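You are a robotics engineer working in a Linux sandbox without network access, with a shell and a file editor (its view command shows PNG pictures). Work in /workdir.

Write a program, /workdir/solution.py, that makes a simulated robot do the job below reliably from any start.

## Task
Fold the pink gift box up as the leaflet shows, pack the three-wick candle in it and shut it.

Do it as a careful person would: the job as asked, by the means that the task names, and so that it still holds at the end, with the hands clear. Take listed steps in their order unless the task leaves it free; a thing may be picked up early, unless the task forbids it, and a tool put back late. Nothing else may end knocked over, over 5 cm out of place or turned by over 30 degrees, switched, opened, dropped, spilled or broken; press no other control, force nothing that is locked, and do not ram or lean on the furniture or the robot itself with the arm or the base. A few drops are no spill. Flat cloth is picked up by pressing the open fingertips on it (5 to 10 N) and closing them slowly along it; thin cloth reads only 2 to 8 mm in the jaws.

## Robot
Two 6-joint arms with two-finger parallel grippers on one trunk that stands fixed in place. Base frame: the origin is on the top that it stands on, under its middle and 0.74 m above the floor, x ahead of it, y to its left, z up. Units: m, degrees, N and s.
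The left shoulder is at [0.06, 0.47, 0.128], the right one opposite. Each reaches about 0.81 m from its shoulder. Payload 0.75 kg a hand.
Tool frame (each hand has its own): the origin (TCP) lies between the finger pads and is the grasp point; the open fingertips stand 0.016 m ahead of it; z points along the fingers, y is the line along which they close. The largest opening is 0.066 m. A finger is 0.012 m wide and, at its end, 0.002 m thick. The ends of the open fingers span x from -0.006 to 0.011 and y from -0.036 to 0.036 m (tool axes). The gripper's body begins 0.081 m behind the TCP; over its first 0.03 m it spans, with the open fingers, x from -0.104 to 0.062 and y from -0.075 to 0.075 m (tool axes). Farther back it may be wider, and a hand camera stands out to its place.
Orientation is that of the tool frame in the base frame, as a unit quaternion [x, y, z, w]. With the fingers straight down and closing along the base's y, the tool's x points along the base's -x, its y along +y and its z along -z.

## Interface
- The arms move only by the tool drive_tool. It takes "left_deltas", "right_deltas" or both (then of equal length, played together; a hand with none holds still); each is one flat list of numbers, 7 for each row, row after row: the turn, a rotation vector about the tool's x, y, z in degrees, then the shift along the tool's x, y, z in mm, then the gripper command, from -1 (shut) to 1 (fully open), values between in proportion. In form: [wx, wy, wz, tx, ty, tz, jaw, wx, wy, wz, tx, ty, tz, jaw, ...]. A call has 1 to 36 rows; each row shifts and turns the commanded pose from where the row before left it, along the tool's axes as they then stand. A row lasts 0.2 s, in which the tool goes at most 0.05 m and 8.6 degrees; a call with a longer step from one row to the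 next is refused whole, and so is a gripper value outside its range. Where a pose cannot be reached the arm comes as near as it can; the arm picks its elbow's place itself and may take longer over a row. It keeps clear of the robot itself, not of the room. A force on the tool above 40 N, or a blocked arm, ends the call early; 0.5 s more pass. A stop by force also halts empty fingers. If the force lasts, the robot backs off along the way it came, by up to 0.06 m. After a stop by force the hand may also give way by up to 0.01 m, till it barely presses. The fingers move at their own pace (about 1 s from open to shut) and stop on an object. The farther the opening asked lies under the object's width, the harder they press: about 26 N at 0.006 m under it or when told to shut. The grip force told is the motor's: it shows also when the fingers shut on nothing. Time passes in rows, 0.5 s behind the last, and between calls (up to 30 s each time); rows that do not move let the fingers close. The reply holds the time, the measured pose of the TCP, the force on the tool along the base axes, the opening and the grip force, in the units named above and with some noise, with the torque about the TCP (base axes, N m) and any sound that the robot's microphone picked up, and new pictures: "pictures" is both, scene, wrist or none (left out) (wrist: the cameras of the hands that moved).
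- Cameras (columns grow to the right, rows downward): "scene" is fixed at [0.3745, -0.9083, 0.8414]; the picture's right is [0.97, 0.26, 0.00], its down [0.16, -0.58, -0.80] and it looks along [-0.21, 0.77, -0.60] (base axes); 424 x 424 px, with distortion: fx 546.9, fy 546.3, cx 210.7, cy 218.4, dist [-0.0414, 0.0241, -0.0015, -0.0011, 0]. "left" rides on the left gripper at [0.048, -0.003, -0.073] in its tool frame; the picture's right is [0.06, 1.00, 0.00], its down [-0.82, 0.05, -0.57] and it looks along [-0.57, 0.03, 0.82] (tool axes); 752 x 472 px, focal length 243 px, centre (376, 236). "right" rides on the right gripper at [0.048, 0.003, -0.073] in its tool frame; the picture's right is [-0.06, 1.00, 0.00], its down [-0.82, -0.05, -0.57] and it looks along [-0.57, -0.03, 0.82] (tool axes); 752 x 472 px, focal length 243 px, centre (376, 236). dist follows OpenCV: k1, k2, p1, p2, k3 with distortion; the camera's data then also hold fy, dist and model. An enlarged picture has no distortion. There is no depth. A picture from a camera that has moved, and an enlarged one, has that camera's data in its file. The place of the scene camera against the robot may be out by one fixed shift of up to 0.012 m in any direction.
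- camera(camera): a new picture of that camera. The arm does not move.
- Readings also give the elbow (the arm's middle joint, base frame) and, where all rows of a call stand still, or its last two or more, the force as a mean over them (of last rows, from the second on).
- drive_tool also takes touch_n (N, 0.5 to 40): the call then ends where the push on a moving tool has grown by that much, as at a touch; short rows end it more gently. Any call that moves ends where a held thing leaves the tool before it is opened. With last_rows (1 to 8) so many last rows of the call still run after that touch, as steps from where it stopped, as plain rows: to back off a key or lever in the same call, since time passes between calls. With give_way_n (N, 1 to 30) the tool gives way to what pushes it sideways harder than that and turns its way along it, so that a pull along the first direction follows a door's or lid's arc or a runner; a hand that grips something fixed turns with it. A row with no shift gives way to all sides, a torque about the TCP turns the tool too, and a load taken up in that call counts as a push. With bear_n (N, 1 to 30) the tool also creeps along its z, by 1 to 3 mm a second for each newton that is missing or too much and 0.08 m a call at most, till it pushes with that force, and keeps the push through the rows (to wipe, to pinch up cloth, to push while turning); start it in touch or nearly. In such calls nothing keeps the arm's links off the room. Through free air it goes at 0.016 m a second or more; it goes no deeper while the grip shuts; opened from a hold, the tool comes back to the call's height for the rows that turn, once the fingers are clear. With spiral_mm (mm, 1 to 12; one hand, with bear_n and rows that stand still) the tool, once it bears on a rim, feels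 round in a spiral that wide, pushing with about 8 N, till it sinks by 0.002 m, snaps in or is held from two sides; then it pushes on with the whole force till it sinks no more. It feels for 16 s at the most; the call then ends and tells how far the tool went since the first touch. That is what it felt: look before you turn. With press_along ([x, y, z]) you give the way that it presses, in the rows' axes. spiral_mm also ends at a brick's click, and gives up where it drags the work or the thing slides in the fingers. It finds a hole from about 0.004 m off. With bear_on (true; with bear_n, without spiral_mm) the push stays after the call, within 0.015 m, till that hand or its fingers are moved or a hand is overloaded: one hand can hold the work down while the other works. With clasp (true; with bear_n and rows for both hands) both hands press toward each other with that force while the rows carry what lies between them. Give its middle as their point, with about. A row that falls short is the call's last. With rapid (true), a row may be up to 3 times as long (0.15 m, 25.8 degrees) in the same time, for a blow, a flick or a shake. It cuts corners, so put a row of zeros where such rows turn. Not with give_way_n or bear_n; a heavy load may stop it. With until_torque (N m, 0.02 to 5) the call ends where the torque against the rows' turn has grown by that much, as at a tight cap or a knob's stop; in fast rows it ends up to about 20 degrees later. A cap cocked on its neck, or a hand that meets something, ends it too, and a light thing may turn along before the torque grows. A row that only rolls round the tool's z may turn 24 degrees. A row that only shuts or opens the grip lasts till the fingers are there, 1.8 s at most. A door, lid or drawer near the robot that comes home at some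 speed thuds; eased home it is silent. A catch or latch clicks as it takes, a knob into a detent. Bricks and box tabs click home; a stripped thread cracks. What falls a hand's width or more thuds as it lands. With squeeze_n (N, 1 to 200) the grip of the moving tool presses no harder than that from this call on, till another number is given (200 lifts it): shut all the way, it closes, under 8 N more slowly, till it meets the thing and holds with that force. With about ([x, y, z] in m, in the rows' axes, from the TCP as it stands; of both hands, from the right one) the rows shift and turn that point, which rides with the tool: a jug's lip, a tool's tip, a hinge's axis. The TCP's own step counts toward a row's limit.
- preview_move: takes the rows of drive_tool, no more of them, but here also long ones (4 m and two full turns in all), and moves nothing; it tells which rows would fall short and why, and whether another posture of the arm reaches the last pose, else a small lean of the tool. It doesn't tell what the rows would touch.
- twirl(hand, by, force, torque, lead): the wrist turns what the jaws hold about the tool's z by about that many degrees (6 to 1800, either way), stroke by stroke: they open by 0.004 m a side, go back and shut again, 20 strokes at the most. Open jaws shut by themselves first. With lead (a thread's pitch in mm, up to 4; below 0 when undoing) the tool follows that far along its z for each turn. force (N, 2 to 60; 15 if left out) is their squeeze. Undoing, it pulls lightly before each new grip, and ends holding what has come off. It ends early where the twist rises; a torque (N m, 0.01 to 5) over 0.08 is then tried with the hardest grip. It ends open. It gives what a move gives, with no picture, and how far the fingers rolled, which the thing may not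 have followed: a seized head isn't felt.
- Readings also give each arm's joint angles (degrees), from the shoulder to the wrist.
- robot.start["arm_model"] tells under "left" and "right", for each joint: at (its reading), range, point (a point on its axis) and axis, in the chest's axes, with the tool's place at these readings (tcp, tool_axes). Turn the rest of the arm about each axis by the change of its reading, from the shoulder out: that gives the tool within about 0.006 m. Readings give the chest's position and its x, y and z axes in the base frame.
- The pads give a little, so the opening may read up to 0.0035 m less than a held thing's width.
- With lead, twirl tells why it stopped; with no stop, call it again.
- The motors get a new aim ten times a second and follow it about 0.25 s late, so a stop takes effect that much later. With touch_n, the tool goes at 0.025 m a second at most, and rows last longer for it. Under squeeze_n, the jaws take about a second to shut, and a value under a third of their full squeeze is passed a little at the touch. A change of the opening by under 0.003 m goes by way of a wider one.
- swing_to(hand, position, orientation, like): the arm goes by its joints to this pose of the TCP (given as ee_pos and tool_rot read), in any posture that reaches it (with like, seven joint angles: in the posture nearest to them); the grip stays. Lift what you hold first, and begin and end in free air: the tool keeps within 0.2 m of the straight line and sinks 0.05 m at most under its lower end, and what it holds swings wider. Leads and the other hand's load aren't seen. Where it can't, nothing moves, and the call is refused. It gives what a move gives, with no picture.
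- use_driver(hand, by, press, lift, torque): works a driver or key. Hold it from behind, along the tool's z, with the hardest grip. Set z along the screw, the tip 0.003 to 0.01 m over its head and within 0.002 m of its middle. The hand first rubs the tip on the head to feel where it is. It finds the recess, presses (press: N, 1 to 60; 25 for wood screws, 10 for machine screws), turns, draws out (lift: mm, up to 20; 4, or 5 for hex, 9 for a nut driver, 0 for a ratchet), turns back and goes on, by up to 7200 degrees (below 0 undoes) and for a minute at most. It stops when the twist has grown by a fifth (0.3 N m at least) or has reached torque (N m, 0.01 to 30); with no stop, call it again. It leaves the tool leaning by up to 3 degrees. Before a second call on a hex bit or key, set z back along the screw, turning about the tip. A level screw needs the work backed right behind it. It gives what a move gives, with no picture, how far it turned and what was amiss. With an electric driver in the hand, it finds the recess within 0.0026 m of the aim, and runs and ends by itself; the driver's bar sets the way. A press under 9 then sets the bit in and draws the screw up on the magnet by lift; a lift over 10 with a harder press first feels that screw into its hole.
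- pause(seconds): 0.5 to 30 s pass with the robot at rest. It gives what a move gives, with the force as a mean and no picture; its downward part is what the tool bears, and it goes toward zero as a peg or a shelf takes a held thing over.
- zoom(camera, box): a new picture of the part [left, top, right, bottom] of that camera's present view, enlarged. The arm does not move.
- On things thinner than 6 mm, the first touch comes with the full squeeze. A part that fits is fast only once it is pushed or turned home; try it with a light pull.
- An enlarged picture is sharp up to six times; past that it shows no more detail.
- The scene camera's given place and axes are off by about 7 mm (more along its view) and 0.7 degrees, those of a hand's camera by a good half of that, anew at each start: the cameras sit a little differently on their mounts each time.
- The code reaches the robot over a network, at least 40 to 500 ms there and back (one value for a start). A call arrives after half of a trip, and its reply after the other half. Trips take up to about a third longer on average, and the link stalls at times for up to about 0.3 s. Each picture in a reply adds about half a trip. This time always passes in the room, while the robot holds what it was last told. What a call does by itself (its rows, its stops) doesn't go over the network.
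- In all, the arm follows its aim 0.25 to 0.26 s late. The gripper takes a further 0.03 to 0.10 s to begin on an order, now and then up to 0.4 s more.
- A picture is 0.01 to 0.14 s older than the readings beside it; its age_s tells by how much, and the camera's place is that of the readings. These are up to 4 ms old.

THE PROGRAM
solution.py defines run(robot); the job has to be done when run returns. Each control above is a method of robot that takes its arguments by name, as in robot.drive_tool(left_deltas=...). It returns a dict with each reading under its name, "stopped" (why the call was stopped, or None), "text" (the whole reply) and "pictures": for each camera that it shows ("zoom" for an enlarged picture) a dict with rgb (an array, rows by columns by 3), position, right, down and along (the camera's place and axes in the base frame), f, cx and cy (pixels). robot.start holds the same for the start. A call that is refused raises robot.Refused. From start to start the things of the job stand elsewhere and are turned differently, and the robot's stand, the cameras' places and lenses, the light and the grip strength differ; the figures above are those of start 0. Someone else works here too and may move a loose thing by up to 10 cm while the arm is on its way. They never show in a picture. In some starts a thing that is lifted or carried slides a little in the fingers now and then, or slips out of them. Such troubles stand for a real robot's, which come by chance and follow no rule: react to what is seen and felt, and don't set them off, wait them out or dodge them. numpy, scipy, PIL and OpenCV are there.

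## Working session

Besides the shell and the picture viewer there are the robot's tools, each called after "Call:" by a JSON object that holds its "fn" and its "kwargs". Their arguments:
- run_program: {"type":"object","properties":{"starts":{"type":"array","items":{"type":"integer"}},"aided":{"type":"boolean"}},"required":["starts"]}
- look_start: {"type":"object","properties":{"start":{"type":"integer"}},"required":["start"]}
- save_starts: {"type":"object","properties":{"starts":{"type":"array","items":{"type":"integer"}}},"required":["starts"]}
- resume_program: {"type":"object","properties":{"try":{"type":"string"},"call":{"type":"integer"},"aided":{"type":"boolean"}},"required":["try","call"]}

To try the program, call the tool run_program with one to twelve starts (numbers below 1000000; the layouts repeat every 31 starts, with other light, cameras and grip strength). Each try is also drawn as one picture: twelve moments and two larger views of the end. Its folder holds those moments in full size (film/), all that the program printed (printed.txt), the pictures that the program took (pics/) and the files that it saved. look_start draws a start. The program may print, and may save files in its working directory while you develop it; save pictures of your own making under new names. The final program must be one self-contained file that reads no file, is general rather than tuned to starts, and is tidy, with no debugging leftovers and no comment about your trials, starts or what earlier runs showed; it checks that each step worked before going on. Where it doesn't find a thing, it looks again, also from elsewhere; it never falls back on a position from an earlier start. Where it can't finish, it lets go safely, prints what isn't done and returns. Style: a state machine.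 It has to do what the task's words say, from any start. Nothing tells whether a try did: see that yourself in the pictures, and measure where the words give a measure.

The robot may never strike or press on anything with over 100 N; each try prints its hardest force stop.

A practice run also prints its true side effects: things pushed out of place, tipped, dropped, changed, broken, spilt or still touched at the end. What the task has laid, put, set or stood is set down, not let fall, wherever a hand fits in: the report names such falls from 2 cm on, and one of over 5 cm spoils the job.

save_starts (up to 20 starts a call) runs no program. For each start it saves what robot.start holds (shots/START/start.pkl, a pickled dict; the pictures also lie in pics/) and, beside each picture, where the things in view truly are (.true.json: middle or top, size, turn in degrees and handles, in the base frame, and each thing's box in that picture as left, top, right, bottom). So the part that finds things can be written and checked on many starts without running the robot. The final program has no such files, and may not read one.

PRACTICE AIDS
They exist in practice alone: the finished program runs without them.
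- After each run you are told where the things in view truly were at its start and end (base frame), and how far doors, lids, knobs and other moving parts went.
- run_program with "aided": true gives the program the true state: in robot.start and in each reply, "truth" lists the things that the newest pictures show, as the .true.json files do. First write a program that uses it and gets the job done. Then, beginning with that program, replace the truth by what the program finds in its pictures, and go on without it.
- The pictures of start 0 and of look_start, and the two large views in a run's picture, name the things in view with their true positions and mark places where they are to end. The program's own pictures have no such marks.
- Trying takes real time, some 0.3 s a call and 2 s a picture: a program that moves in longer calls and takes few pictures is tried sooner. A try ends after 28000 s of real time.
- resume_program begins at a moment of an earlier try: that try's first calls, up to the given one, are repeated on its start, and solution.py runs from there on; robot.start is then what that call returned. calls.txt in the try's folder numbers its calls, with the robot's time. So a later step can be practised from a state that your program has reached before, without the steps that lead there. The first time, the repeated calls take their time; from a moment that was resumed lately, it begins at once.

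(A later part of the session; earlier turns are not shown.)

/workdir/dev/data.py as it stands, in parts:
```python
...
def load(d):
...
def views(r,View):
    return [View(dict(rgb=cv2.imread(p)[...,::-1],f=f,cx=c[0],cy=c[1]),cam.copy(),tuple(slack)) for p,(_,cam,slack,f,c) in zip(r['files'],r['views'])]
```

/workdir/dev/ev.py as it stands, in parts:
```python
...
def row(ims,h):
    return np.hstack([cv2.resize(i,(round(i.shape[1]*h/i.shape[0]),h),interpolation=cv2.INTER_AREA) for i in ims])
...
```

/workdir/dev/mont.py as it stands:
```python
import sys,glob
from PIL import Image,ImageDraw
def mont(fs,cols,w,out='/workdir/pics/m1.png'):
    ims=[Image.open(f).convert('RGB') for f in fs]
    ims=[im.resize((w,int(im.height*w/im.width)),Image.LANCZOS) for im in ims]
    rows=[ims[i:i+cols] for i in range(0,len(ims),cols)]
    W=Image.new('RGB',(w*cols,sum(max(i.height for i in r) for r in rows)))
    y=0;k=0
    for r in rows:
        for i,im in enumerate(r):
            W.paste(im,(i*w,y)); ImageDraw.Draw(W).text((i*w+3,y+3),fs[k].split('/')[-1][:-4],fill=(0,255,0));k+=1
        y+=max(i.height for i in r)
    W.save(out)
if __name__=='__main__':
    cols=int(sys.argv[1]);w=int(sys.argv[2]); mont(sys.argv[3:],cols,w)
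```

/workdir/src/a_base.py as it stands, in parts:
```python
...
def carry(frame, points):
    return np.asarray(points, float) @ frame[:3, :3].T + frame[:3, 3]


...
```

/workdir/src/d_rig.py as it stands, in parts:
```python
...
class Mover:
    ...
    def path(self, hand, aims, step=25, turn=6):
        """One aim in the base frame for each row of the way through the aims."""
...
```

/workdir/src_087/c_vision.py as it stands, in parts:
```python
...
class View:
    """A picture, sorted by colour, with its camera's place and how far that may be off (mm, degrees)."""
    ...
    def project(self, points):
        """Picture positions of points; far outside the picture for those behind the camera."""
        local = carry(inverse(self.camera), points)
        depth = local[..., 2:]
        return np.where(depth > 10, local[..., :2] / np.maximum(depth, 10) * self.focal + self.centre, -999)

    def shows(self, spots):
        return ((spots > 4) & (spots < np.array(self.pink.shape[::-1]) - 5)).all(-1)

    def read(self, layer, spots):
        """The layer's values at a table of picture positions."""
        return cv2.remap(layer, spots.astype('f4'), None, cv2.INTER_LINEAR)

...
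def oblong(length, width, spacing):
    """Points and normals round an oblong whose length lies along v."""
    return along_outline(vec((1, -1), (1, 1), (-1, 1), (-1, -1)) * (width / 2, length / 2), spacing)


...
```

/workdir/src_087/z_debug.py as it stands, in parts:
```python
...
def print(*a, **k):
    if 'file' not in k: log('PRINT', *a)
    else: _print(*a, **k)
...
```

```bash
cd /workdir && cat dev/lg.sh; sed -n '/== pack_candle/,/== bend_flap/p' runs/088_start62/log.txt | cut -c1-190
```

```text
#!/bin/bash
# lg.sh TRY [from-pattern] : compact log
sed -n "/${2:-.}/,\$p" /workdir/runs/$1*/log.txt | sed 's/ prior.*true/ /; s/\[\([0-9]*\) [0-9]*s\]/\1/; s/  */ /g; s/; the commanded.*//' | cut -c1-150
[312 792s] == pack_candle
[313 798s]      . let_go:1232   | r g30 e[2,-1,-4] F[8,9,-1]
[316 806s]      . take_candle:1511   | l g66 e[0,0,1] F[-1,0,7]
[317 807s]      . sight_candle:1480   | l g66 e[0,0,1] F[0,-1,5]
[317 807s]   candle got [27.4, 248.6, -59.3] 33 true ([31.0, 252.0, -60.0], 0.017, 0)
[318 809s]      . take_candle:1511   | l g66 e[0,-1,0] F[0,-1,7]
[319 810s]      . sight_candle:1480   | l g66 e[0,-1,0] F[1,0,7]
[319 810s]   candle got [27.5, 248.2, -59.3] 32 true ([31.0, 252.0, -60.0], 0.017, 0)
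[320 812s]      . take_candle:1518   | l g66 e[1,0,1] F[-1,-3,6]
[321 814s]      . take_candle:1520   | l g51 e[0,0,0] F[0,0,11]
[322 816s]      . take_candle:1521   | l g51 e[1,-1,1] F[-2,0,-12]
[323 817s]      . carry_candle:1539   | l g51 e[2,-2,2] F[-1,-1,-13]
[324 821s]      . carry_candle:1539   | l g51 e[2,-2,2] F[-9,8,2]
[325 822s]      . sight_candle:1480   | l g51 e[2,-2,2] F[-8,8,2]
[325 822s]   candle got [238.0, 240.0, -0.8] 33 true ([241.0, 244.0, -1.0], 0.017, 0)
[326 824s]      . pack_candle:1618   | r g66 e[0,1,-5] F[2,3,-4]
[326 824s]   confirm 0.60 apart 1.6
[327 830s]      . pack_candle:1620  box[178.0, -139.0, -25.0] | l g52 e[1,1,-4] F[6,-17,2]
[328 832s]      . pack_candle:1623  box[169.0, -169.0, -26.0] | l g52 e[-1,0,-1] F[1,-4,9]
[329 833s]      . pack_candle:1624   | l g52 e[-3,-2,6] F[2,-9,20]
[330 836s]      . pack_candle:1626   | l g59 e[-2,-2,4] F[-2,8,1]
[331 838s]      . pack_candle:1627   | l g59 e[2,1,-10] F[-3,10,-5]
[332 839s]      . sight_candle:1480   | l g59 e[2,0,-9] F[-5,9,-5]
[332 839s]   candle got [214.8, -10.0, 0.1] 34 true ([218.0, -6.0, 0.0], 0.017, 0)
[333 842s]      . pack_candle:1629   | l g59 e[0,-1,-3] F[8,-12,1]
[335 845s]      . pack_candle:1630   | l g66 e[0,0,-4] F[2,-2,-6] | r g66 e[1,0,-1] F[2,2,-2]
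[336 845s]   track 3 prior [216.5, -7.8, 0.1] got None true [169.0, -169.0, -26.0] cpu 22.6 None 
        saw None | off None
[339 874s]      . pack_candle:1630   | l g66 e[-1,1,-3] F[-7,2,-6] | r g66 e[-1,1,-3] F[-5,-2,-4]
[342 878s]   track 3 prior [216.5, -7.8, 0.1] got [167.6, -171.0, -25.9] true [169.0, -169.0, -26.0] cpu 73.7 agree 0.62 
        saw tuc=0 Ltop=88 | off 
[342 878s] == bend_flap left wing
```

```bash
cd /workdir && sed -n '/== pack_candle/,/== find_candle/p' runs/088_start79/log.txt | head -24 | cut -c1-190; echo; sed -n '/== right_back_wall/,$p' runs/088_start61/log.txt | head -34 | cut -c1-190
```

```text
[300 662s] == pack_candle
[301 666s]      . let_go:1232   | r g30 e[2,0,-4] F[8,10,-1]
[304 672s]      . take_candle:1511   | l g66 e[0,0,0] F[1,0,6]
[305 673s]      . sight_candle:1480   | l g66 e[0,-1,0] F[0,2,6]
[305 673s]   candle got [249.9, 429.0, 0.5] 34 true ([253.0, 432.0, -180.0], 0.017, 0)
[306 675s]      . take_candle:1511   | l g66 e[0,-1,2] F[1,-2,7]
[307 675s]      . sight_candle:1480   | l g66 e[0,0,1] F[2,-1,6]
[307 675s]   candle got [249.9, 429.0, 0.5] 33 true ([253.0, 432.0, -180.0], 0.017, 0)
[308 678s]      . take_candle:1518   | l g66 e[0,0,1] F[2,1,7]
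[309 679s]      . take_candle:1520   | l g52 e[0,0,0] F[3,0,11]
[310 680s]      . take_candle:1521   | l g52 e[0,0,2] F[0,-2,-11]
[311 682s]      . carry_candle:1539   | l g52 e[1,0,3] F[0,-2,-13]
[312 685s]      . carry_candle:1539   | l g52 e[-2,-1,-1] F[-5,10,-3]
[313 686s]      . sight_candle:1480   | l g52 e[-2,-1,-1] F[-5,9,-2]
[313 686s]   candle got False False true ([240.0, 251.0, -180.0], 0.03, 0)
[313 686s]   candle got False False true ([240.0, 251.0, -180.0], 0.03, 0)
[313 686s] PRINT pack_candle: the candle does not lie well in the fingers
[313 686s] == recover
[314 687s]      . set_candle_down:1554   | l g52 e[-2,-1,-2] F[0,-2,3]
[315 688s]      . set_candle_down:1555   | l g52 e[-2,-1,2] F[-2,0,25]
[316 691s]      . set_candle_down:1556   | l g66 e[-2,-1,0] F[0,1,-8]
[317 692s]      . back_away:1801   | l g66 e[-1,-1,1] F[8,-10,3]
[318 694s]      . back_away:1802   | l g66 e[-2,1,0] F[-7,8,-6]
[320 697s]      . recover:1811   | l g66 e[0,0,-2] F[3,-6,-2] | r g66 e[-1,2,-6] F[0,1,-6]

[226 511s] == right_back_wall right
[228 518s]      . right_back_wall:1308   | r g26 e[0,1,1] F[2,1,5]
[229 519s]      . right_back_wall:1309   | r g2 e[0,-1,-1] F[3,4,5]
[230 522s]      . right_back_wall:1312 fro=92 bac=93 Rbear=90 box[216.0, 5.0, 2.0] | l g2 e[-2,1,1] F[3,-1,15] | r g2 e[3,0,1] F[-13,-10,6]
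[231 525s]      . right_back_wall:1314 bac=82 Rbear=80  | r g24 e[1,0,-6] F[8,10,-2]
[233 529s]      . right_back_wall:1315   | r g66 e[0,0,-4] F[4,2,-3]
[234 529s]   track 2 prior [213.1, 5.2, 0.5] got [213.8, 4.4, 1.4] true [215.0, 5.0, 2.0] cpu 5.0 agree 0.66 
        saw fro=91 bac=83 | off 
[234 529s] == right_back_wall right
[236 538s]      . right_back_wall:1308   | r g26 e[0,0,-1] F[2,2,5]
[237 540s]      . right_back_wall:1309   | r g2 e[0,-2,-1] F[4,5,5]
[238 542s]      . right_back_wall:1312 bac=93 Rbear=89 box[217.0, 4.0, 3.0] | l g3 e[-2,1,1] F[6,-2,12] | r g2 e[5,1,-1] F[-12,-9,2]
[239 545s]      . right_back_wall:1314 bac=82 Rbear=80  | r g24 e[1,1,-6] F[8,10,-2]
[241 548s]      . right_back_wall:1315   | r g66 e[0,0,-5] F[1,3,-5]
[242 548s]   track 2 prior [213.8, 4.4, 1.4] got [214.7, 3.9, 2.4] true [216.0, 5.0, 3.0] cpu 4.9 agree 0.67 
        saw  | off 
[242 548s] == right_back_wall right
[244 558s]      . right_back_wall:1308   | r g26 e[0,0,-1] F[1,1,5]
[245 560s]      . right_back_wall:1309   | r g2 e[-1,-2,-1] F[2,3,5]
[246 562s]      . right_back_wall:1312 bac=92 Rbear=90 box[217.0, 3.0, 4.0] | l g3 e[-2,1,1] F[5,-2,14] | r g2 e[4,1,-1] F[-13,-9,2]
[247 565s]      . right_back_wall:1314 bac=82 Rbear=80  | r g24 e[2,1,-6] F[9,10,-2]
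[249 568s]      . right_back_wall:1315   | r g66 e[0,0,-3] F[3,5,-4]
[250 568s]   track 2 prior [214.7, 3.9, 2.4] got [214.1, 3.6, 2.4] true [215.0, 4.0, 3.0] cpu 4.9 agree 0.67 
        saw  | off 
[250 568s] == right_back_wall right
[252 578s]      . right_back_wall:1308   | r g26 e[0,0,0] F[2,1,4]
[253 580s]      . right_back_wall:1309   | r g2 e[-1,-1,-2] F[-2,-2,0]
[254 582s]      . right_back_wall:1312 bac=92 Rbear=90 box[216.0, 3.0, 4.0] | l g3 e[-3,1,1] F[1,4,13] | r g2 e[5,1,-2] F[-12,-10,1]
[255 585s]      . right_back_wall:1314 bac=82 Rbear=80  | r g24 e[1,1,-7] F[8,10,-2]
[257 588s]      . right_back_wall:1315   | r g66 e[-1,1,-4] F[3,4,-2]
[258 588s]   track 2 prior [214.1, 3.6, 2.4] got [213.0, 3.1, 2.9] true [214.0, 4.0, 3.0] cpu 4.8 agree 0.68 
        saw  | off 
[258 588s] == right_back_wall right
[260 598s]      . right_back_wall:1308   | r g26 e[0,0,0] F[3,1,4]
```

```bash
cd /workdir && ls runs/088_start62/pics/*left.png | awk -F/ '{print $NF}' | sed -n '30,60p' | tr '\n' ' '; echo; ls runs/088_start79/pics/*left.png | awk -F/ '{print $NF}' | sed -n '30,50p' | tr '\n' ' '; grep -n "drive_tool" runs/088_start62/calls.txt | sed -n '1,1p' | cut -c1-200; sed -n 322,333p runs/088_start62/calls.txt | cut -c1-160; cat runs/088_start62/printed.txt | head
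```

```text
337_left.png 351_left.png 354_left.png 362_left.png 368_left.png 370_left.png 377_left.png 384_left.png 387_left.png 392_left.png 403_left.png 411_left.png 420_left.png 425_left.png 460_left.png 475_left.png 
322_left.png 336_left.png 339_left.png 347_left.png 353_left.png 355_left.png 361_left.png 369_left.png 373_left.png 377_left.png 379_left.png 385_left.png 393_left.png 397_left.png 401_left.png 403_left.png 410_left.png 417_left.png 421_left.png 425_left.png 427_left.png 3:3 6.0 s drive_tool
322 815.9 s drive_tool
323 817.3 s drive_tool
324 821.3 s drive_tool
325 822.4 s drive_tool
326 824.4 s drive_tool
327 829.8 s drive_tool
328 831.6 s drive_tool
329 833.1 s drive_tool
330 835.8 s drive_tool
331 838.2 s drive_tool
332 839.3 s drive_tool
333 842.0 s drive_tool
```

```bash
cd /workdir && grep -n "pics" dev/ev*.py | head -5; P=runs/088_start62/pics; Q=runs/088_start79/pics; python3 dev/mont.py 3 500 $P/351_left.png $P/354_left.png $P/362_left.png $P/368_left.png $P/370_left.png $Q/347_left.png $Q/353_left.png $Q/339_left.png $Q/369_left.png
```

```text
dev/ev.py:18:def sheet(rows,name='/workdir/pics/m1.png'):
```

View /workdir/pics/m1.png

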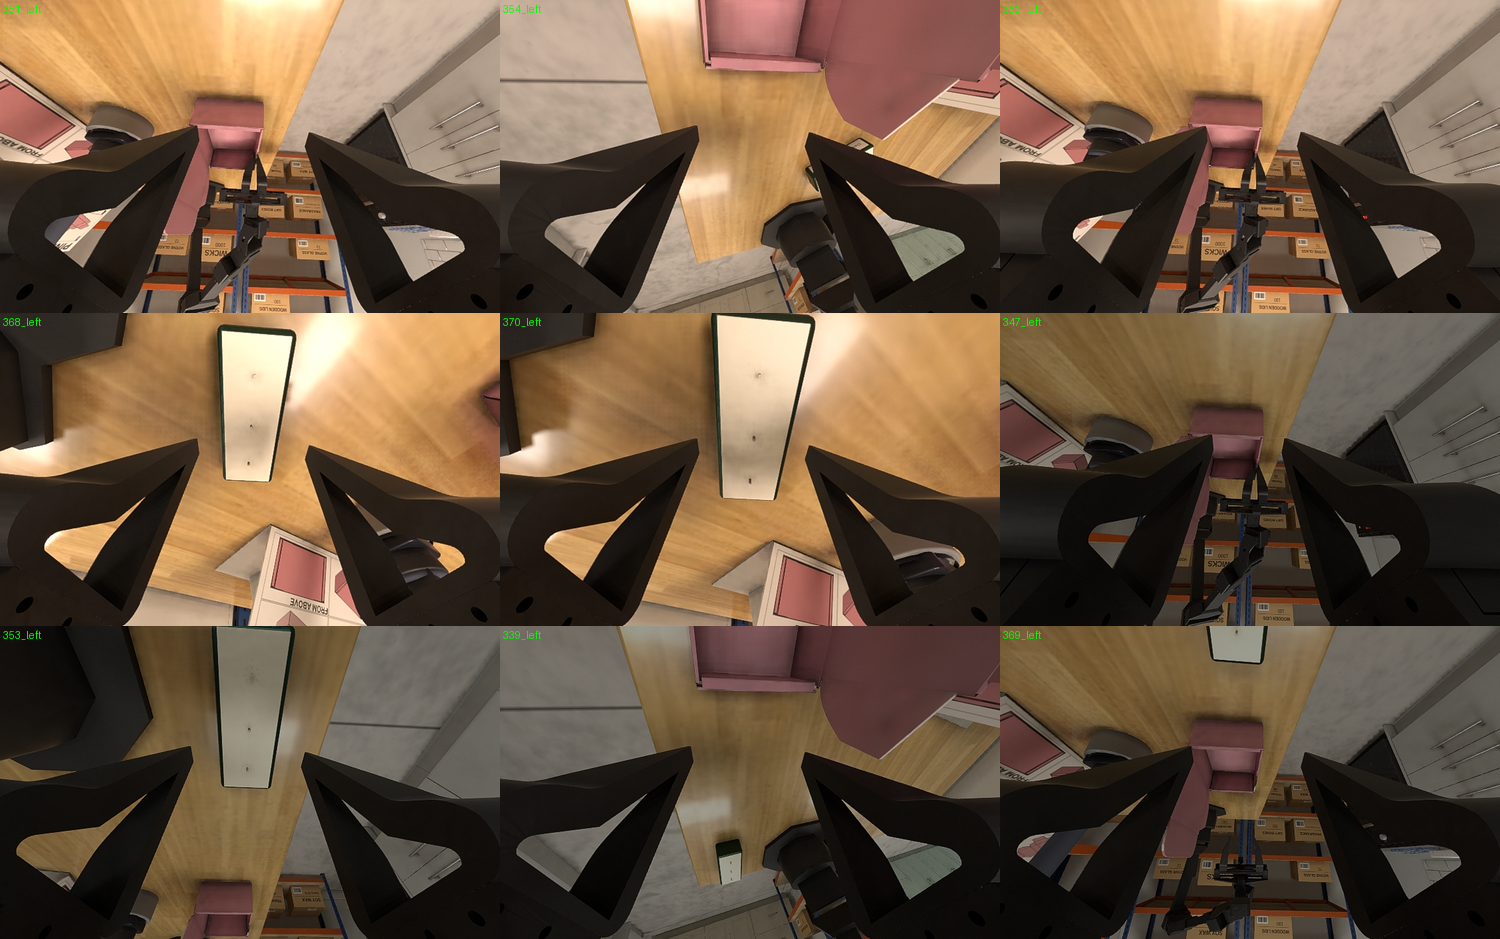

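```bash
cd /workdir && P=runs/088_start62/pics; Q=runs/088_start79/pics; ls $P | grep png | sed -n '/37[0-9]/p;/38[0-9]/p' | tr '\n' ' '; python3 dev/mont.py 2 600 $P/377_left.png $P/384_left.png $Q/361_left.png $P/378_right.png; sed -n 1,17p dev/ev.py | cut -c1-220
```

```text
370_left.png 377_left.png 378_right.png 384_left.png 387_left.png 387_right.png 388_zoom.png "evaluation helpers for the tracker: exec this file"
import sys,glob,time,pickle; sys.path.insert(0,'/workdir/dev')
import data
exec(''.join(open(f'/workdir/src/{f}.py').read() for f in ('a_base','b_box','c_vision','c_track')))
_c={}
def tracks(d):
    if d not in _c: _c[d]=[r for r in data.load('/workdir/runs/'+d) if r['kind']=='track']
    return _c[d]
def tplace(t): return place(*np.array(t['centre'][:2])*1000,t['yaw']-90)
def short(k): return ''.join(w[0].upper() if w in HANDS else w[0] if len(k.split())==3 and w!='ear' else w[:3] for w in k.split())
def overlay(box,v,scale=1,col=(0,255,0),img=None):
    im=cv2.resize(np.clip(v.rgb-4,0,255).astype('u1')[...,::-1],None,fx=scale,fy=scale,interpolation=cv2.INTER_CUBIC) if img is None else img
    if box is not None:
        for s in seen_rims(box,v)[2]: cv2.circle(im,tuple(np.round((s+.5)*scale-.5).astype(int).tolist()),1,col,-1)
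    return im
def row(ims,h):
    return np.hstack([cv2.resize(i,(round(i.shape[1]*h/i.shape[0]),h),interpolation=cv2.INTER_AREA) for i in ims])
```

View /workdir/pics/m1.png

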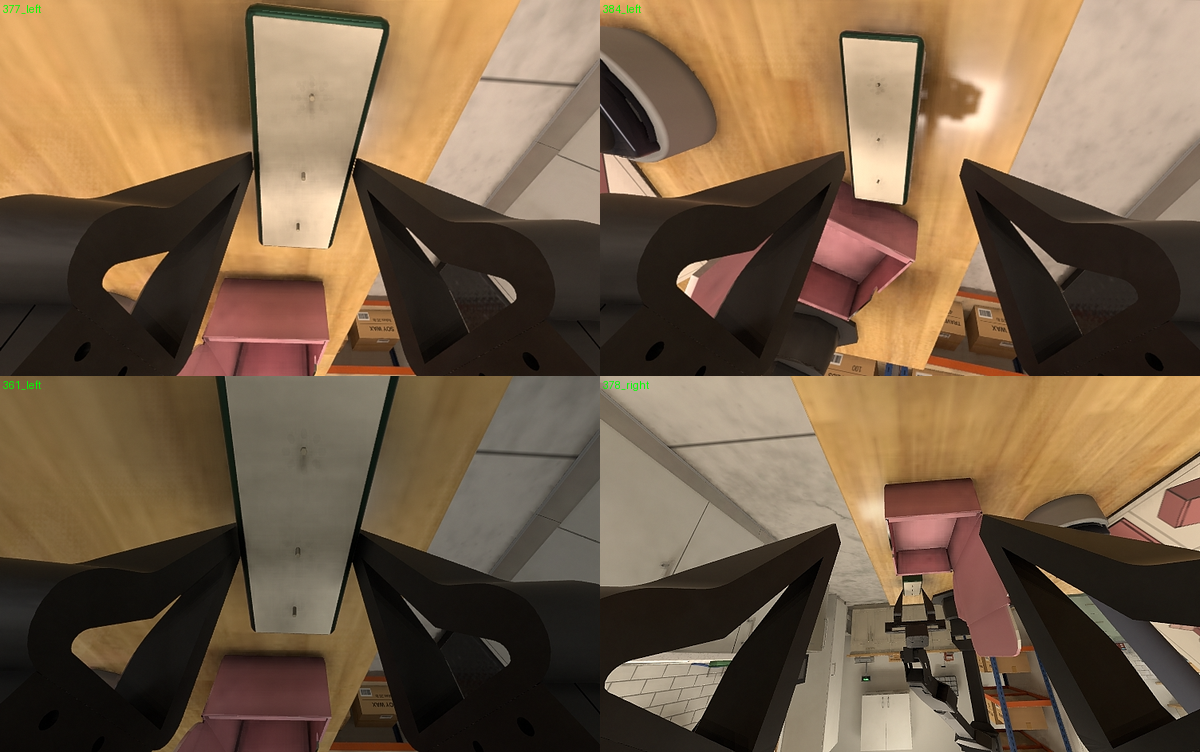

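```bash
cd /workdir; dev/lg.sh 088_start61 '== raise_wall back' | sed -n '1,34p'; echo; dev/lg.sh 088_start59 '== raise_wall back' | sed -n '1,26p' | grep press_back
```

```text
139 == raise_wall back
142 . raise_wall:1173 | l g0 e[1,0,-2] F[1,-4,5]
143 . raise_wall:1174 | l g0 e[2,0,-1] F[1,-6,12]
144 . raise_wall:1175 | r g65 e[-1,0,-2] F[-3,1,-5]
144 confirm 0.59 apart 2.3
145 . raise_wall:1176 | r g33 e[1,1,0] F[2,-1,4]
146 . raise_wall:1177 Rbear=35 | r g20 e[1,0,0] F[8,5,-8]
147 . raise_wall:1178 Rbear=48 | r g2 e[0,0,0] F[5,2,0]
148 . raise_wall:1179 | l g0 e[2,1,-6] F[0,1,-8]
149 . raise_wall:1179 | l g0 e[2,0,0] F[2,-12,0]
150 . raise_wall:1183 bac=112 Rbear=-14 | r g2 e[-4,2,5] F[0,2,2]
151 . raise_wall:1183 bac=136 Rbear=-26 box[205.0, -40.0, 46.0] | r g2 e[2,3,2] F[-6,-2,13]
153 . press_back_wall:1207 | l g0 e[0,-1,0] F[-2,14,1]
154 . press_back_wall:1208 | l g0 e[-3,3,-1] F[1,-18,4]
155 . press_back_wall:1210 Rbear=-8 box[207.0, -39.0, 44.0] | r g24 e[1,1,-4] F[-2,0,-7]
157 . press_back_wall:1212 | r g0 e[-1,-1,-1] F[0,0,4]
158 . press_back_wall:1214 bac=144 Rbear=-14 Lbear=-13 | l g0 e[-6,4,-1] F[-1,-9,11] | r g0 e[-7,2,0] F[-7,-9,16]
159 . press_back_wall:1214 bac=116 Rbear=-3 Lbear=-3 lid=3 Lwin=2 box[240.0, -7.0, 42.0] | l g0 e[3,9,-13] F[0,-2,8] | r g0 e[-12,7,-15] F[-4,-5,2]
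160 . press_back_wall:1214 bac=101 box[253.0, 5.0, 51.0] | l g0 e[0,4,-9] F[0,5,-5] | r g0 e[-6,4,-9] F[5,5,-4]
161 . press_back_wall:1214 bac=99 box[256.0, 10.0, 54.0] | l g0 e[1,8,-8] F[-1,-7,17] | r g0 e[-12,8,-15] F[-4,-5,2]
162 . press_back_wall:1214 bac=94 box[260.0, 13.0, 55.0] | l g0 e[0,5,-9] F[0,3,-7] | r g0 e[-3,4,-9] F[5,8,-4]
163 . press_back_wall:1215 | l g0 e[0,2,-6] F[0,2,-8]
164 . press_back_wall:1215 box[264.0, 37.0, 41.0] | l g0 e[0,1,0] F[1,-11,1]
165 . press_back_wall:1216 bac=82 | r g0 e[1,0,-1] F[3,10,-2]
166 . press_back_wall:1219 | r g0 e[0,0,0] F[-9,-6,-3]
169 . press_back_wall:1221 | l g44 e[0,0,-3] F[5,-6,-2] | r g48 e[-1,1,-5] F[3,3,-4]
170 track 3 [265.0, 38.0, 41.0] cpu 36.0 None 
 saw None | off None
173 . press_back_wall:1221 | l g66 e[-1,3,-4] F[-4,2,-6] | r g66 e[0,-1,-1] F[-5,-3,-5]
176 track 3 [265.0, 38.0, 41.0] cpu 71.1 agree 0.68 
 saw bac=83 tuc=-0 Lbear=-3 Lwin=2 Rbear=-3 Rwin=-0 | off 
176 == fold_ear left front
178 . hold:1245 | r g66 e[-1,2,-8] F[-10,-11,-5]
178 confirm 0.66 apart 2.5

142 . press_back_wall:1207 | l g0 e[1,0,-1] F[-2,14,1]
143 . press_back_wall:1208 | l g0 e[-2,3,-2] F[0,-16,2]
144 . press_back_wall:1210 Rbear=-8 | r g24 e[1,1,-4] F[-2,-1,-6]
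146 . press_back_wall:1212 | r g0 e[-1,-1,1] F[4,2,5]
147 . press_back_wall:1214 bac=144 Lbear=-12 Rbear=-13 | l g0 e[-5,3,0] F[-1,-8,12] | r g0 e[-7,1,-1] F[-8,-8,14]
148 . press_back_wall:1214 bac=148 Lbear=-22 Rbear=-23 | l g0 e[-6,4,3] F[0,-13,21] | r g0 e[-9,2,1] F[-12,-13,22]
149 . press_back_wall:1214 Lbear=-28 Rbear=-28 | l g0 e[-3,2,1] F[-2,14,-1] | r g0 e[-5,2,-1] F[4,6,3]
150 . press_back_wall:1214 bac=151 Lbear=-33 Rbear=-34 | l g0 e[-6,2,4] F[0,-8,19] | r g0 e[-7,2,4] F[-9,-9,23]
151 . press_back_wall:1214 bac=147 | l g0 e[-2,3,-2] F[-1,9,-3] | r g0 e[-4,2,-4] F[4,8,0]
152 . press_back_wall:1215 Lbear=-27 Rbear=-27 | l g0 e[0,0,-7] F[0,2,-7]
153 . press_back_wall:1215 Lbear=-25 Rbear=-25 | l g0 e[-2,0,1] F[1,-10,1]
154 . press_back_wall:1216 bac=88 Lbear=-17 Rbear=-14 box[226.0, -31.0, 48.0] | r g0 e[0,3,-1] F[4,10,-2]
155 . press_back_wall:1219 | r g0 e[-1,-2,0] F[-10,-7,-3]
158 . press_back_wall:1221 | l g66 e[0,1,-4] F[2,-1,-5] | r g66 e[0,1,-3] F[6,4,-1]
```

```bash
cd /workdir && sed -n '/== draw_candle_out/,/== park/p' runs/088_start68/log.txt | sed 's/  */ /g' | cut -c1-130 | head -24; echo; sed -n '/== draw_candle_out/,/== survey/p' runs/088_start71/log.txt | sed 's/  */ /g' | cut -c1-130| head -30;  echo; sed -n '/== drag_blank/,/== survey/p' runs/088_start70/log.txt | sed 's/  */ /g' | cut -c1-150| head -16; sed -n '/== pack_candle/,/== recover/p' runs/088_start70/log.txt | sed 's/  */ /g' | cut -c1-130| head -30
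```

```text
[35 62s] == draw_candle_out
[37 66s] . draw_candle_out:1495 | l g66 e[-1,-1,-1] F[1,0,6]
[38 67s] . sight_candle:1480 | l g66 e[-1,-1,-2] F[0,2,5]
[38 67s] candle got [83.8, 299.0, -83.3] 34 true ([78.0, 297.0, -83.0], 0.017, 0)
[39 70s] . draw_candle_out:1497 | l g0 e[0,0,0] F[1,1,6]
[40 73s] . draw_candle_out:1498 | l g0 e[-3,1,-2] F[-3,4,12]
[41 75s] . draw_candle_out:1499 | l g0 e[1,1,0] F[-2,-1,-9]
[42 76s] . draw_candle_out:1499 | l g0 e[2,2,1] F[0,-1,-8]
[44 81s] . find_candle:1451 | l g66 e[0,0,-2] F[3,-3,-2]
[45 82s] . find_candle:1453 | l g66 e[0,0,-2] F[4,-6,0]
[46 82s] candle got [84.7, 296.9, -83.3] 36 true ([79.0, 296.0, -83.0], 0.017, 0)
[46 82s] == draw_candle_out
[48 87s] . draw_candle_out:1495 | l g66 e[0,0,0] F[-1,0,5]
[49 88s] . sight_candle:1480 | l g66 e[-1,0,0] F[0,-1,5]
[49 88s] candle got [83.9, 297.7, -83.3] 34 true ([79.0, 296.0, -83.0], 0.017, 0)
[50 90s] . draw_candle_out:1497 | l g0 e[0,0,0] F[1,-2,6]
[51 94s] . draw_candle_out:1498 | l g0 e[-3,2,-2] F[-2,7,12]
[52 96s] . draw_candle_out:1499 | l g0 e[1,2,0] F[-1,0,-8]
[53 97s] . draw_candle_out:1499 | l g0 e[0,4,0] F[-1,-2,-8]
[55 103s] . find_candle:1451 | l g66 e[0,0,-3] F[3,-6,0]
[56 103s] . find_candle:1453 | l g66 e[0,0,-3] F[3,-4,0]
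[57 103s] candle got [85.9, 291.5, -83.2] 36 true ([80.0, 291.0, -83.0], 0.017, 0)
[57 103s] == draw_candle_out
[59 108s] . draw_candle_out:1495 | l g66 e[1,1,0] F[0,-1,6]

[35 71s] == draw_candle_out
[37 76s] . draw_candle_out:1495 | l g66 e[0,0,1] F[0,-1,7]
[38 78s] . sight_candle:1480 | l g66 e[0,0,0] F[0,0,5]
[38 78s] candle got [132.6, 342.1, -73.3] 34 true ([136.0, 343.0, -73.0], 0.017, 0)
[39 81s] . draw_candle_out:1497 | l g0 e[1,0,1] F[-1,-2,6]
[40 83s] STOP go stopped in row 10 (left hand): the force on the tool passed its limit at 40 N (the readings are from after the st
[40 83s] . draw_candle_out:1498 | l g0 e[-54,-1,0] F[6,-9,0]
[41 85s] STOP play stopped in row 3 (left hand): the force on the tool passed its limit at 48 N (the readings are from after the s
[41 85s] . draw_candle_out:1498 | l g0 e[-43,-3,-1] F[5,-10,-2]
[42 87s] . draw_candle_out:1498 | l g0 e[-14,1,-9] F[-6,8,-1]
[43 89s] . draw_candle_out:1499 | l g0 e[-2,1,-1] F[1,0,-8]
[44 91s] . draw_candle_out:1499 | l g0 e[-3,2,-1] F[0,-1,-8]
[46 96s] . find_candle:1451 | l g66 e[0,2,0] F[0,0,-2]
[47 97s] . find_candle:1453 | l g66 e[0,1,0] F[0,0,-3]
[48 97s] candle got [138.5, 345.3, -71.3] 35 true ([141.0, 347.0, -71.0], 0.017, 0)
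[48 97s] == draw_candle_out
[50 103s] . draw_candle_out:1495 | l g66 e[0,0,0] F[0,-1,6]
[51 104s] . sight_candle:1480 | l g66 e[-1,0,0] F[1,1,6]
[51 104s] candle got [138.0, 346.0, -71.2] 34 true ([141.0, 347.0, -71.0], 0.017, 0)
[52 108s] . draw_candle_out:1497 | l g0 e[1,0,0] F[0,-1,6]
[53 110s] STOP go stopped in row 11 (left hand): the force on the tool passed its limit at 47 N (the readings are from after the s
[53 110s] . draw_candle_out:1498 | l g0 e[-54,-2,0] F[5,-9,1]
[54 112s] STOP play stopped in row 3 (left hand): the force on the tool passed its limit at 43 N (the readings are from after the 
[54 112s] . draw_candle_out:1498 | l g0 e[-42,-1,1] F[4,-8,5]
[55 114s] . draw_candle_out:1498 | l g0 e[-13,0,-10] F[-5,8,-1]
[56 116s] . draw_candle_out:1499 | l g0 e[-2,1,0] F[0,0,-10]
[57 117s] . draw_candle_out:1499 | l g0 e[-3,1,-1] F[0,-1,-8]
[59 122s] . find_candle:1451 | l g66 e[0,1,-2] F[-3,2,-5]
[60 123s] . find_candle:1453 | l g66 e[0,1,-2] F[-2,2,-5]
[61 123s] candle got [142.5, 350.4, -69.7] 35 true ([145.0, 352.0, -70.0], 0.017, 0)

[42 74s] == drag_blank
[45 84s] . drag_blank:1079 | r g66 e[2,2,-5] F[-1,-8,-5]
[45 84s] confirm 0.61 apart 2.0
[46 86s] . drag_blank:1080 | l g0 e[0,0,-2] F[1,-1,5] | r g0 e[1,0,-4] F[1,3,5]
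[47 87s] . drag_blank:1082 | l g0 e[0,2,0] F[-2,0,20] | r g0 e[2,2,1] F[0,-2,20]
[48 89s] STOP ride stopped in row 7 (left hand): the force on the tool passed its limit at 40 N (the readings are from after the stop); the
[48 89s] . drag_blank:1083 box[158.0, 75.0, -17.0] | l g0 e[56,85,1] F[0,-4,1] | r g0 e[-53,-77,2] F[-3,-8,0]
[49 91s] STOP play stopped in row 4 (left hand): the force on the tool passed its limit at 40 N (the readings are from after the stop); the
[49 91s] . drag_blank:1083 box[157.0, 25.0, -6.0] | l g1 e[18,26,1] F[1,-7,2] | r g0 e[-12,-16,-1] F[5,-3,2]
[50 93s] . drag_blank:1085 box[153.0, 9.0, -1.0] | l g0 e[13,7,0] F[7,10,24] | r g0 e[-10,-5,-2] F[-6,4,14]
[51 94s] . drag_blank:1087 box[152.0, 11.0, 0.0] | l g0 e[3,6,-4] F[2,-7,-6] | r g0 e[-5,0,-6] F[5,4,-6]
[52 96s] . drag_blank:1088 | l g0 e[4,4,-5] F[0,0,-7] | r g0 e[-2,-4,-3] F[-2,-2,-7]
[55 102s] . drag_blank:1089 | l g49 e[0,0,-3] F[8,-6,2] | r g47 e[0,0,-4] F[6,2,-2]
[56 102s] track 3 prior [172.0, -10.0, 8.0] got [154.6, 9.7, -0.1] true [152.0, 11.0, 0.0] cpu 0.5 agree 0.71 
 saw | off 
[56 102s] == drag_blank
[322 711s] == pack_candle
[323 716s] . let_go:1232 | r g30 e[-1,0,-1] F[8,10,1]
[326 722s] . take_candle:1511 | l g66 e[1,0,3] F[-1,-2,6]
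[327 723s] . sight_candle:1480 | l g66 e[0,0,2] F[0,0,5]
[327 723s] candle got [248.3, 422.6, 0.5] 33 true ([232.0, 402.0, 0.0], 0.017, 0)
[328 724s] . take_candle:1511 | l g66 e[1,-1,1] F[1,2,5]
[329 725s] . sight_candle:1480 | l g66 e[0,-1,0] F[2,1,5]
[329 725s] candle got False False true ([220.0, 379.0, 1.0], 0.017, 0)
[329 725s] candle got [223.6, 377.2, 0.7] 33 true ([220.0, 379.0, 1.0], 0.017, 0)
[330 727s] . take_candle:1526 | l g66 e[0,-1,3] F[1,1,-6]
[332 730s] . find_candle:1451 | l g66 e[-1,1,-2] F[-3,3,-5]
[333 731s] . find_candle:1453 | l g66 e[-1,1,-1] F[-4,3,-4]
[334 731s] candle got [221.0, 377.1, 0.6] 32 true ([220.0, 379.0, 1.0], 0.017, 0)
[334 731s] == draw_candle_out
[336 736s] . draw_candle_out:1495 | l g66 e[1,1,0] F[1,-1,6]
[337 737s] . sight_candle:1480 | l g66 e[1,1,0] F[0,-2,6]
[337 737s] candle got [223.5, 377.3, 0.6] 33 true ([220.0, 379.0, 1.0], 0.017, 0)
[338 740s] . draw_candle_out:1497 | l g0 e[0,1,0] F[1,1,6]
[339 742s] STOP go stopped in row 7 (left hand): the force on the tool passed its limit at 49 N (the readings are from after the s
[339 742s] . draw_candle_out:1498 | l g1 e[-22,-1,3] F[-2,-1,3]
[340 743s] STOP play stopped in row 3 (left hand): the force on the tool passed its limit at 46 N (the readings are from after the
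[340 743s] . draw_candle_out:1498 | l g0 e[-18,1,3] F[10,-4,4]
[341 744s] STOP play stopped in row 1 (left hand): the force on the tool passed its limit at 48 N (the readings are from after the
[341 744s] . draw_candle_out:1498 | l g0 e[-9,0,3] F[8,-4,5]
[341 744s] PRINT draw_candle_out: stopped in row 1 (left hand): the force on the tool passed its limit at 48 N (the readings are f
[341 744s] == recover
[358 784s] == pack_candle
[360 788s] . take_candle:1511 | l g66 e[0,1,0] F[1,1,6]
[361 789s] . sight_candle:1480 | l g66 e[0,1,-1] F[-1,1,4]
[361 789s] candle got [244.7, 359.9, 0.0] 33 true ([241.0, 362.0, 0.0], 0.017, 0)
```

```bash
cd /workdir
cat dev/data.py; ls dev/*.py | tr '\n' ' '; cat > dev/evc0.py <<'E'
exec(open('/workdir/dev/ev.py').read())
import os
for d in sorted(glob.glob('/workdir/runs/08[078]_*')):
    d=os.path.basename(d); out=[]
    for r in data.load('/workdir/runs/'+d):
        if r['kind']!='candle' or r['tcandle'] is None: continue
        top=r['found'] if r['found'] is not None else r['frame']
        for f in r['views'][:1]:
            v=data.view(d,f) if hasattr(data,'view') else None
    break
E
sed -n 18,40p dev/ev.py | cut -c1-240
```

```text
"records of a run with their pictures resolved"
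import glob,json,pickle,numpy as np,cv2,os
def recs(d):
    f=open(d+'/rec.pkl','rb')
    while True:
        try: yield pickle.load(f)
        except Exception: return
def load(d):
    files={c:sorted(glob.glob(f'{d}/pics/*_{c}.json'),key=lambda p:int(os.path.basename(p).split('_')[0])) for c in('left','right','zoom')}
    at={c:0 for c in files}; out=[]; known={}
    for r in recs(d):
        if r['kind']=='move': continue
        r['files']=[]; r['dir']=d
        for name,cam,slack,f,c in r['views']:
            k=name.split('_')[1]
            while name not in known:
                p=files[k][at[k]]; at[k]+=1; j=json.load(open(p)); j=j.get('camera',j) if not 'position' in j else j
                if os.path.basename(p).startswith('000'): continue
                if (abs(j['f']-f)<.01 and abs(j['cx']-c[0])<.01 and abs(j['cy']-c[1])<.01) if k=='zoom' else (np.linalg.norm(np.array(j['position'])*1000-cam[:3,3])<40 and np.dot(j['along'],cam[:3,2])>.985 and np.dot(j['right'],cam[:3,0])>.985): known[name]=p[:-4]+'png'
            r['files'].append(known[name])
        out.append(r)
    return out
def views(r,View):
    return [View(dict(rgb=cv2.imread(p)[...,::-1],f=f,cx=c[0],cy=c[1]),cam.copy(),tuple(slack)) for p,(_,cam,slack,f,c) in zip(r['files'],r['views'])]
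dev/an.py dev/c29.py dev/clr.py dev/core.py dev/crop.py dev/data.py dev/dry.py dev/dry2.py dev/dry_extra.py dev/e1.py dev/e10.py dev/e11.py dev/e12.py dev/e13.py dev/e14.py dev/e15.py dev/e16.py dev/e17.py dev/e18.py dev/e19.py dev/e2.py dev/e20.py dev/e21.py dev/e22.py dev/e23.py dev/e24.py dev/e3.py dev/e4.py dev/e5.py dev/e6.py dev/e7.py dev/e8.py dev/e9.py dev/ed.py dev/ev.py dev/ev1.py dev/ev2.py dev/ev3.py dev/ev4.py dev/fo.py dev/geo.py dev/lib0.py dev/mkd.py dev/mont.py dev/mot.py dev/mv.py dev/p_tuck.py dev/qc.py dev/rect.py dev/rs.py dev/s_tuck.py dev/sm.py dev/srch.py dev/st.py dev/state.py dev/t.py dev/t2.py dev/v0.py def sheet(rows,name='/workdir/pics/m1.png'):
    w=max(r.shape[1] for r in rows); cv2.imwrite(name,np.vstack([np.pad(r,((0,0),(0,w-r.shape[1]),(0,0))) for r in rows]))
```

```bash
cd /workdir && cat > dev/evc0.py <<'E'
exec(open('/workdir/dev/ev.py').read())
import os
for d in sorted(glob.glob('/workdir/runs/08[078]_*')):
    R=data.load(d); rows=[]; zoom=[]
    for r in R:
        if r['kind']!='candle' or r['tcandle'] is None: continue
        top=r['found'] if r['found'] is not None else r['frame']
        for k,v in enumerate(data.views(r,View)):
            sp=v.project(carry(top,oblong(100,28,10)[0])); sp=sp[v.shows(sp)]
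            if len(sp)<5: continue
            g=v.read(v.rgb[...,1],sp[None])[0]; 
            wood=v.rgb[...,1][v.wood>.8]; pink=v.rgb[...,0][v.pink>.8]
            (zoom if k else rows).append((np.quantile(g,.15),np.median(wood),np.quantile(v.rgb[...,1],.9)))
    rows=np.array(rows); zoom=np.array(zoom)
    print(os.path.basename(d),'hand wax %3.0f..%3.0f wood %3.0f..%3.0f ratio min %.2f q90 ratio %.2f'%(rows[:,0].min(),rows[:,0].max(),rows[:,1].min(),rows[:,1].max(),(rows[:,0]/rows[:,1]).min(),(rows[:,0]/rows[:,2]).min()),'| zoom wax %3.0f wood %3.0f ratio %.2f'%(zoom[:,0].min(),zoom[:,1].min(),(zoom[:,0]/zoom[:,1]).min()))
E
python3 dev/evc0.py; python3 - <<'E'
import glob,cv2,numpy as np
exec(open('/workdir/dev/ev.py').read())
out=[]
for s in range(40):
    p=pickle.load(open(f'/workdir/shots/{s}/start.pkl','rb'))['pictures']; row=[]
    for c in ('left','right','scene'):
        v=View(p[c],np.eye(4),(0,0)); w=v.rgb[...,1][v.wood>.8]; row.append(int(np.median(w)) if len(w) else 0)
    out.append(row)
print(np.sort(np.array(out),0).T)
E
```

```text
080_start12 hand wax 131..239 wood 137..162 ratio min 0.96 q90 ratio 0.78 | zoom wax  32 wood 116 ratio 0.27
080_start14 hand wax 154..259 wood 148..185 ratio min 0.84 q90 ratio 0.77 | zoom wax 189 wood 127 ratio 1.49
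080_start15 hand wax 127..232 wood 128..148 ratio min 0.92 q90 ratio 0.79 | zoom wax  43 wood 134 ratio 0.32
080_start16 hand wax 120..182 wood 116..134 ratio min 0.90 q90 ratio 0.76 | zoom wax  30 wood 136 ratio 0.22
080_start18 hand wax 137..219 wood 138..158 ratio min 0.94 q90 ratio 0.74 | zoom wax  63 wood 119 ratio 0.52
080_start20 hand wax 142..241 wood 135..175 ratio min 0.93 q90 ratio 0.75 | zoom wax 184 wood 132 ratio 1.30
087_start21 hand wax 144..239 wood 128..161 ratio min 1.05 q90 ratio 0.86 | zoom wax 171 wood 133 ratio 1.23
087_start23 hand wax 154..250 wood 145..165 ratio min 1.03 q90 ratio 0.86 | zoom wax 176 wood 125 ratio 1.41
087_start24 hand wax 103..222 wood 128..155 ratio min 0.80 q90 ratio 0.65 | zoom wax 170 wood 141 ratio 1.21
087_start25 hand wax 137..221 wood 131..154 ratio min 0.98 q90 ratio 0.84 | zoom wax  34 wood 128 ratio 0.26
087_start26 hand wax 148..240 wood 122..160 ratio min 1.02 q90 ratio 0.82 | zoom wax 182 wood 133 ratio 1.33
[[108 116 120 127 127 128 130 131 131 132 134 134 137 138 138 140 141 142
  143 143 144 144 145 145 146 147 147 148 149 149 154 154 157 158 158 163
  170 177 178 179]
 [106 107 108 121 125 126 127 129 129 130 131 135 135 137 137 138 139 139
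  140 141 141 144 145 145 146 146 147 148 154 154 156 160 161 162 164 166
  170 177 177 184]
 [101 108 111 112 114 115 116 117 117 119 122 122 122 124 124 124 125 125
  126 126 127 127 128 129 130 132 132 132 133 133 134 135 136 137 137 138
  141 142 142 144]]Traceback (most recent call last):
  File "/workdir/dev/evc0.py", line 4, in <module>
    R=data.load(d); rows=[]; zoom=[]
  File "/workdir/dev/data.py", line 17, in load
    p=files[k][at[k]]; at[k]+=1; j=json.load(open(p)); j=j.get('camera',j) if not 'position' in j else j
      ~~~~~~~~^^^^^^^
IndexError: list index out of range
```

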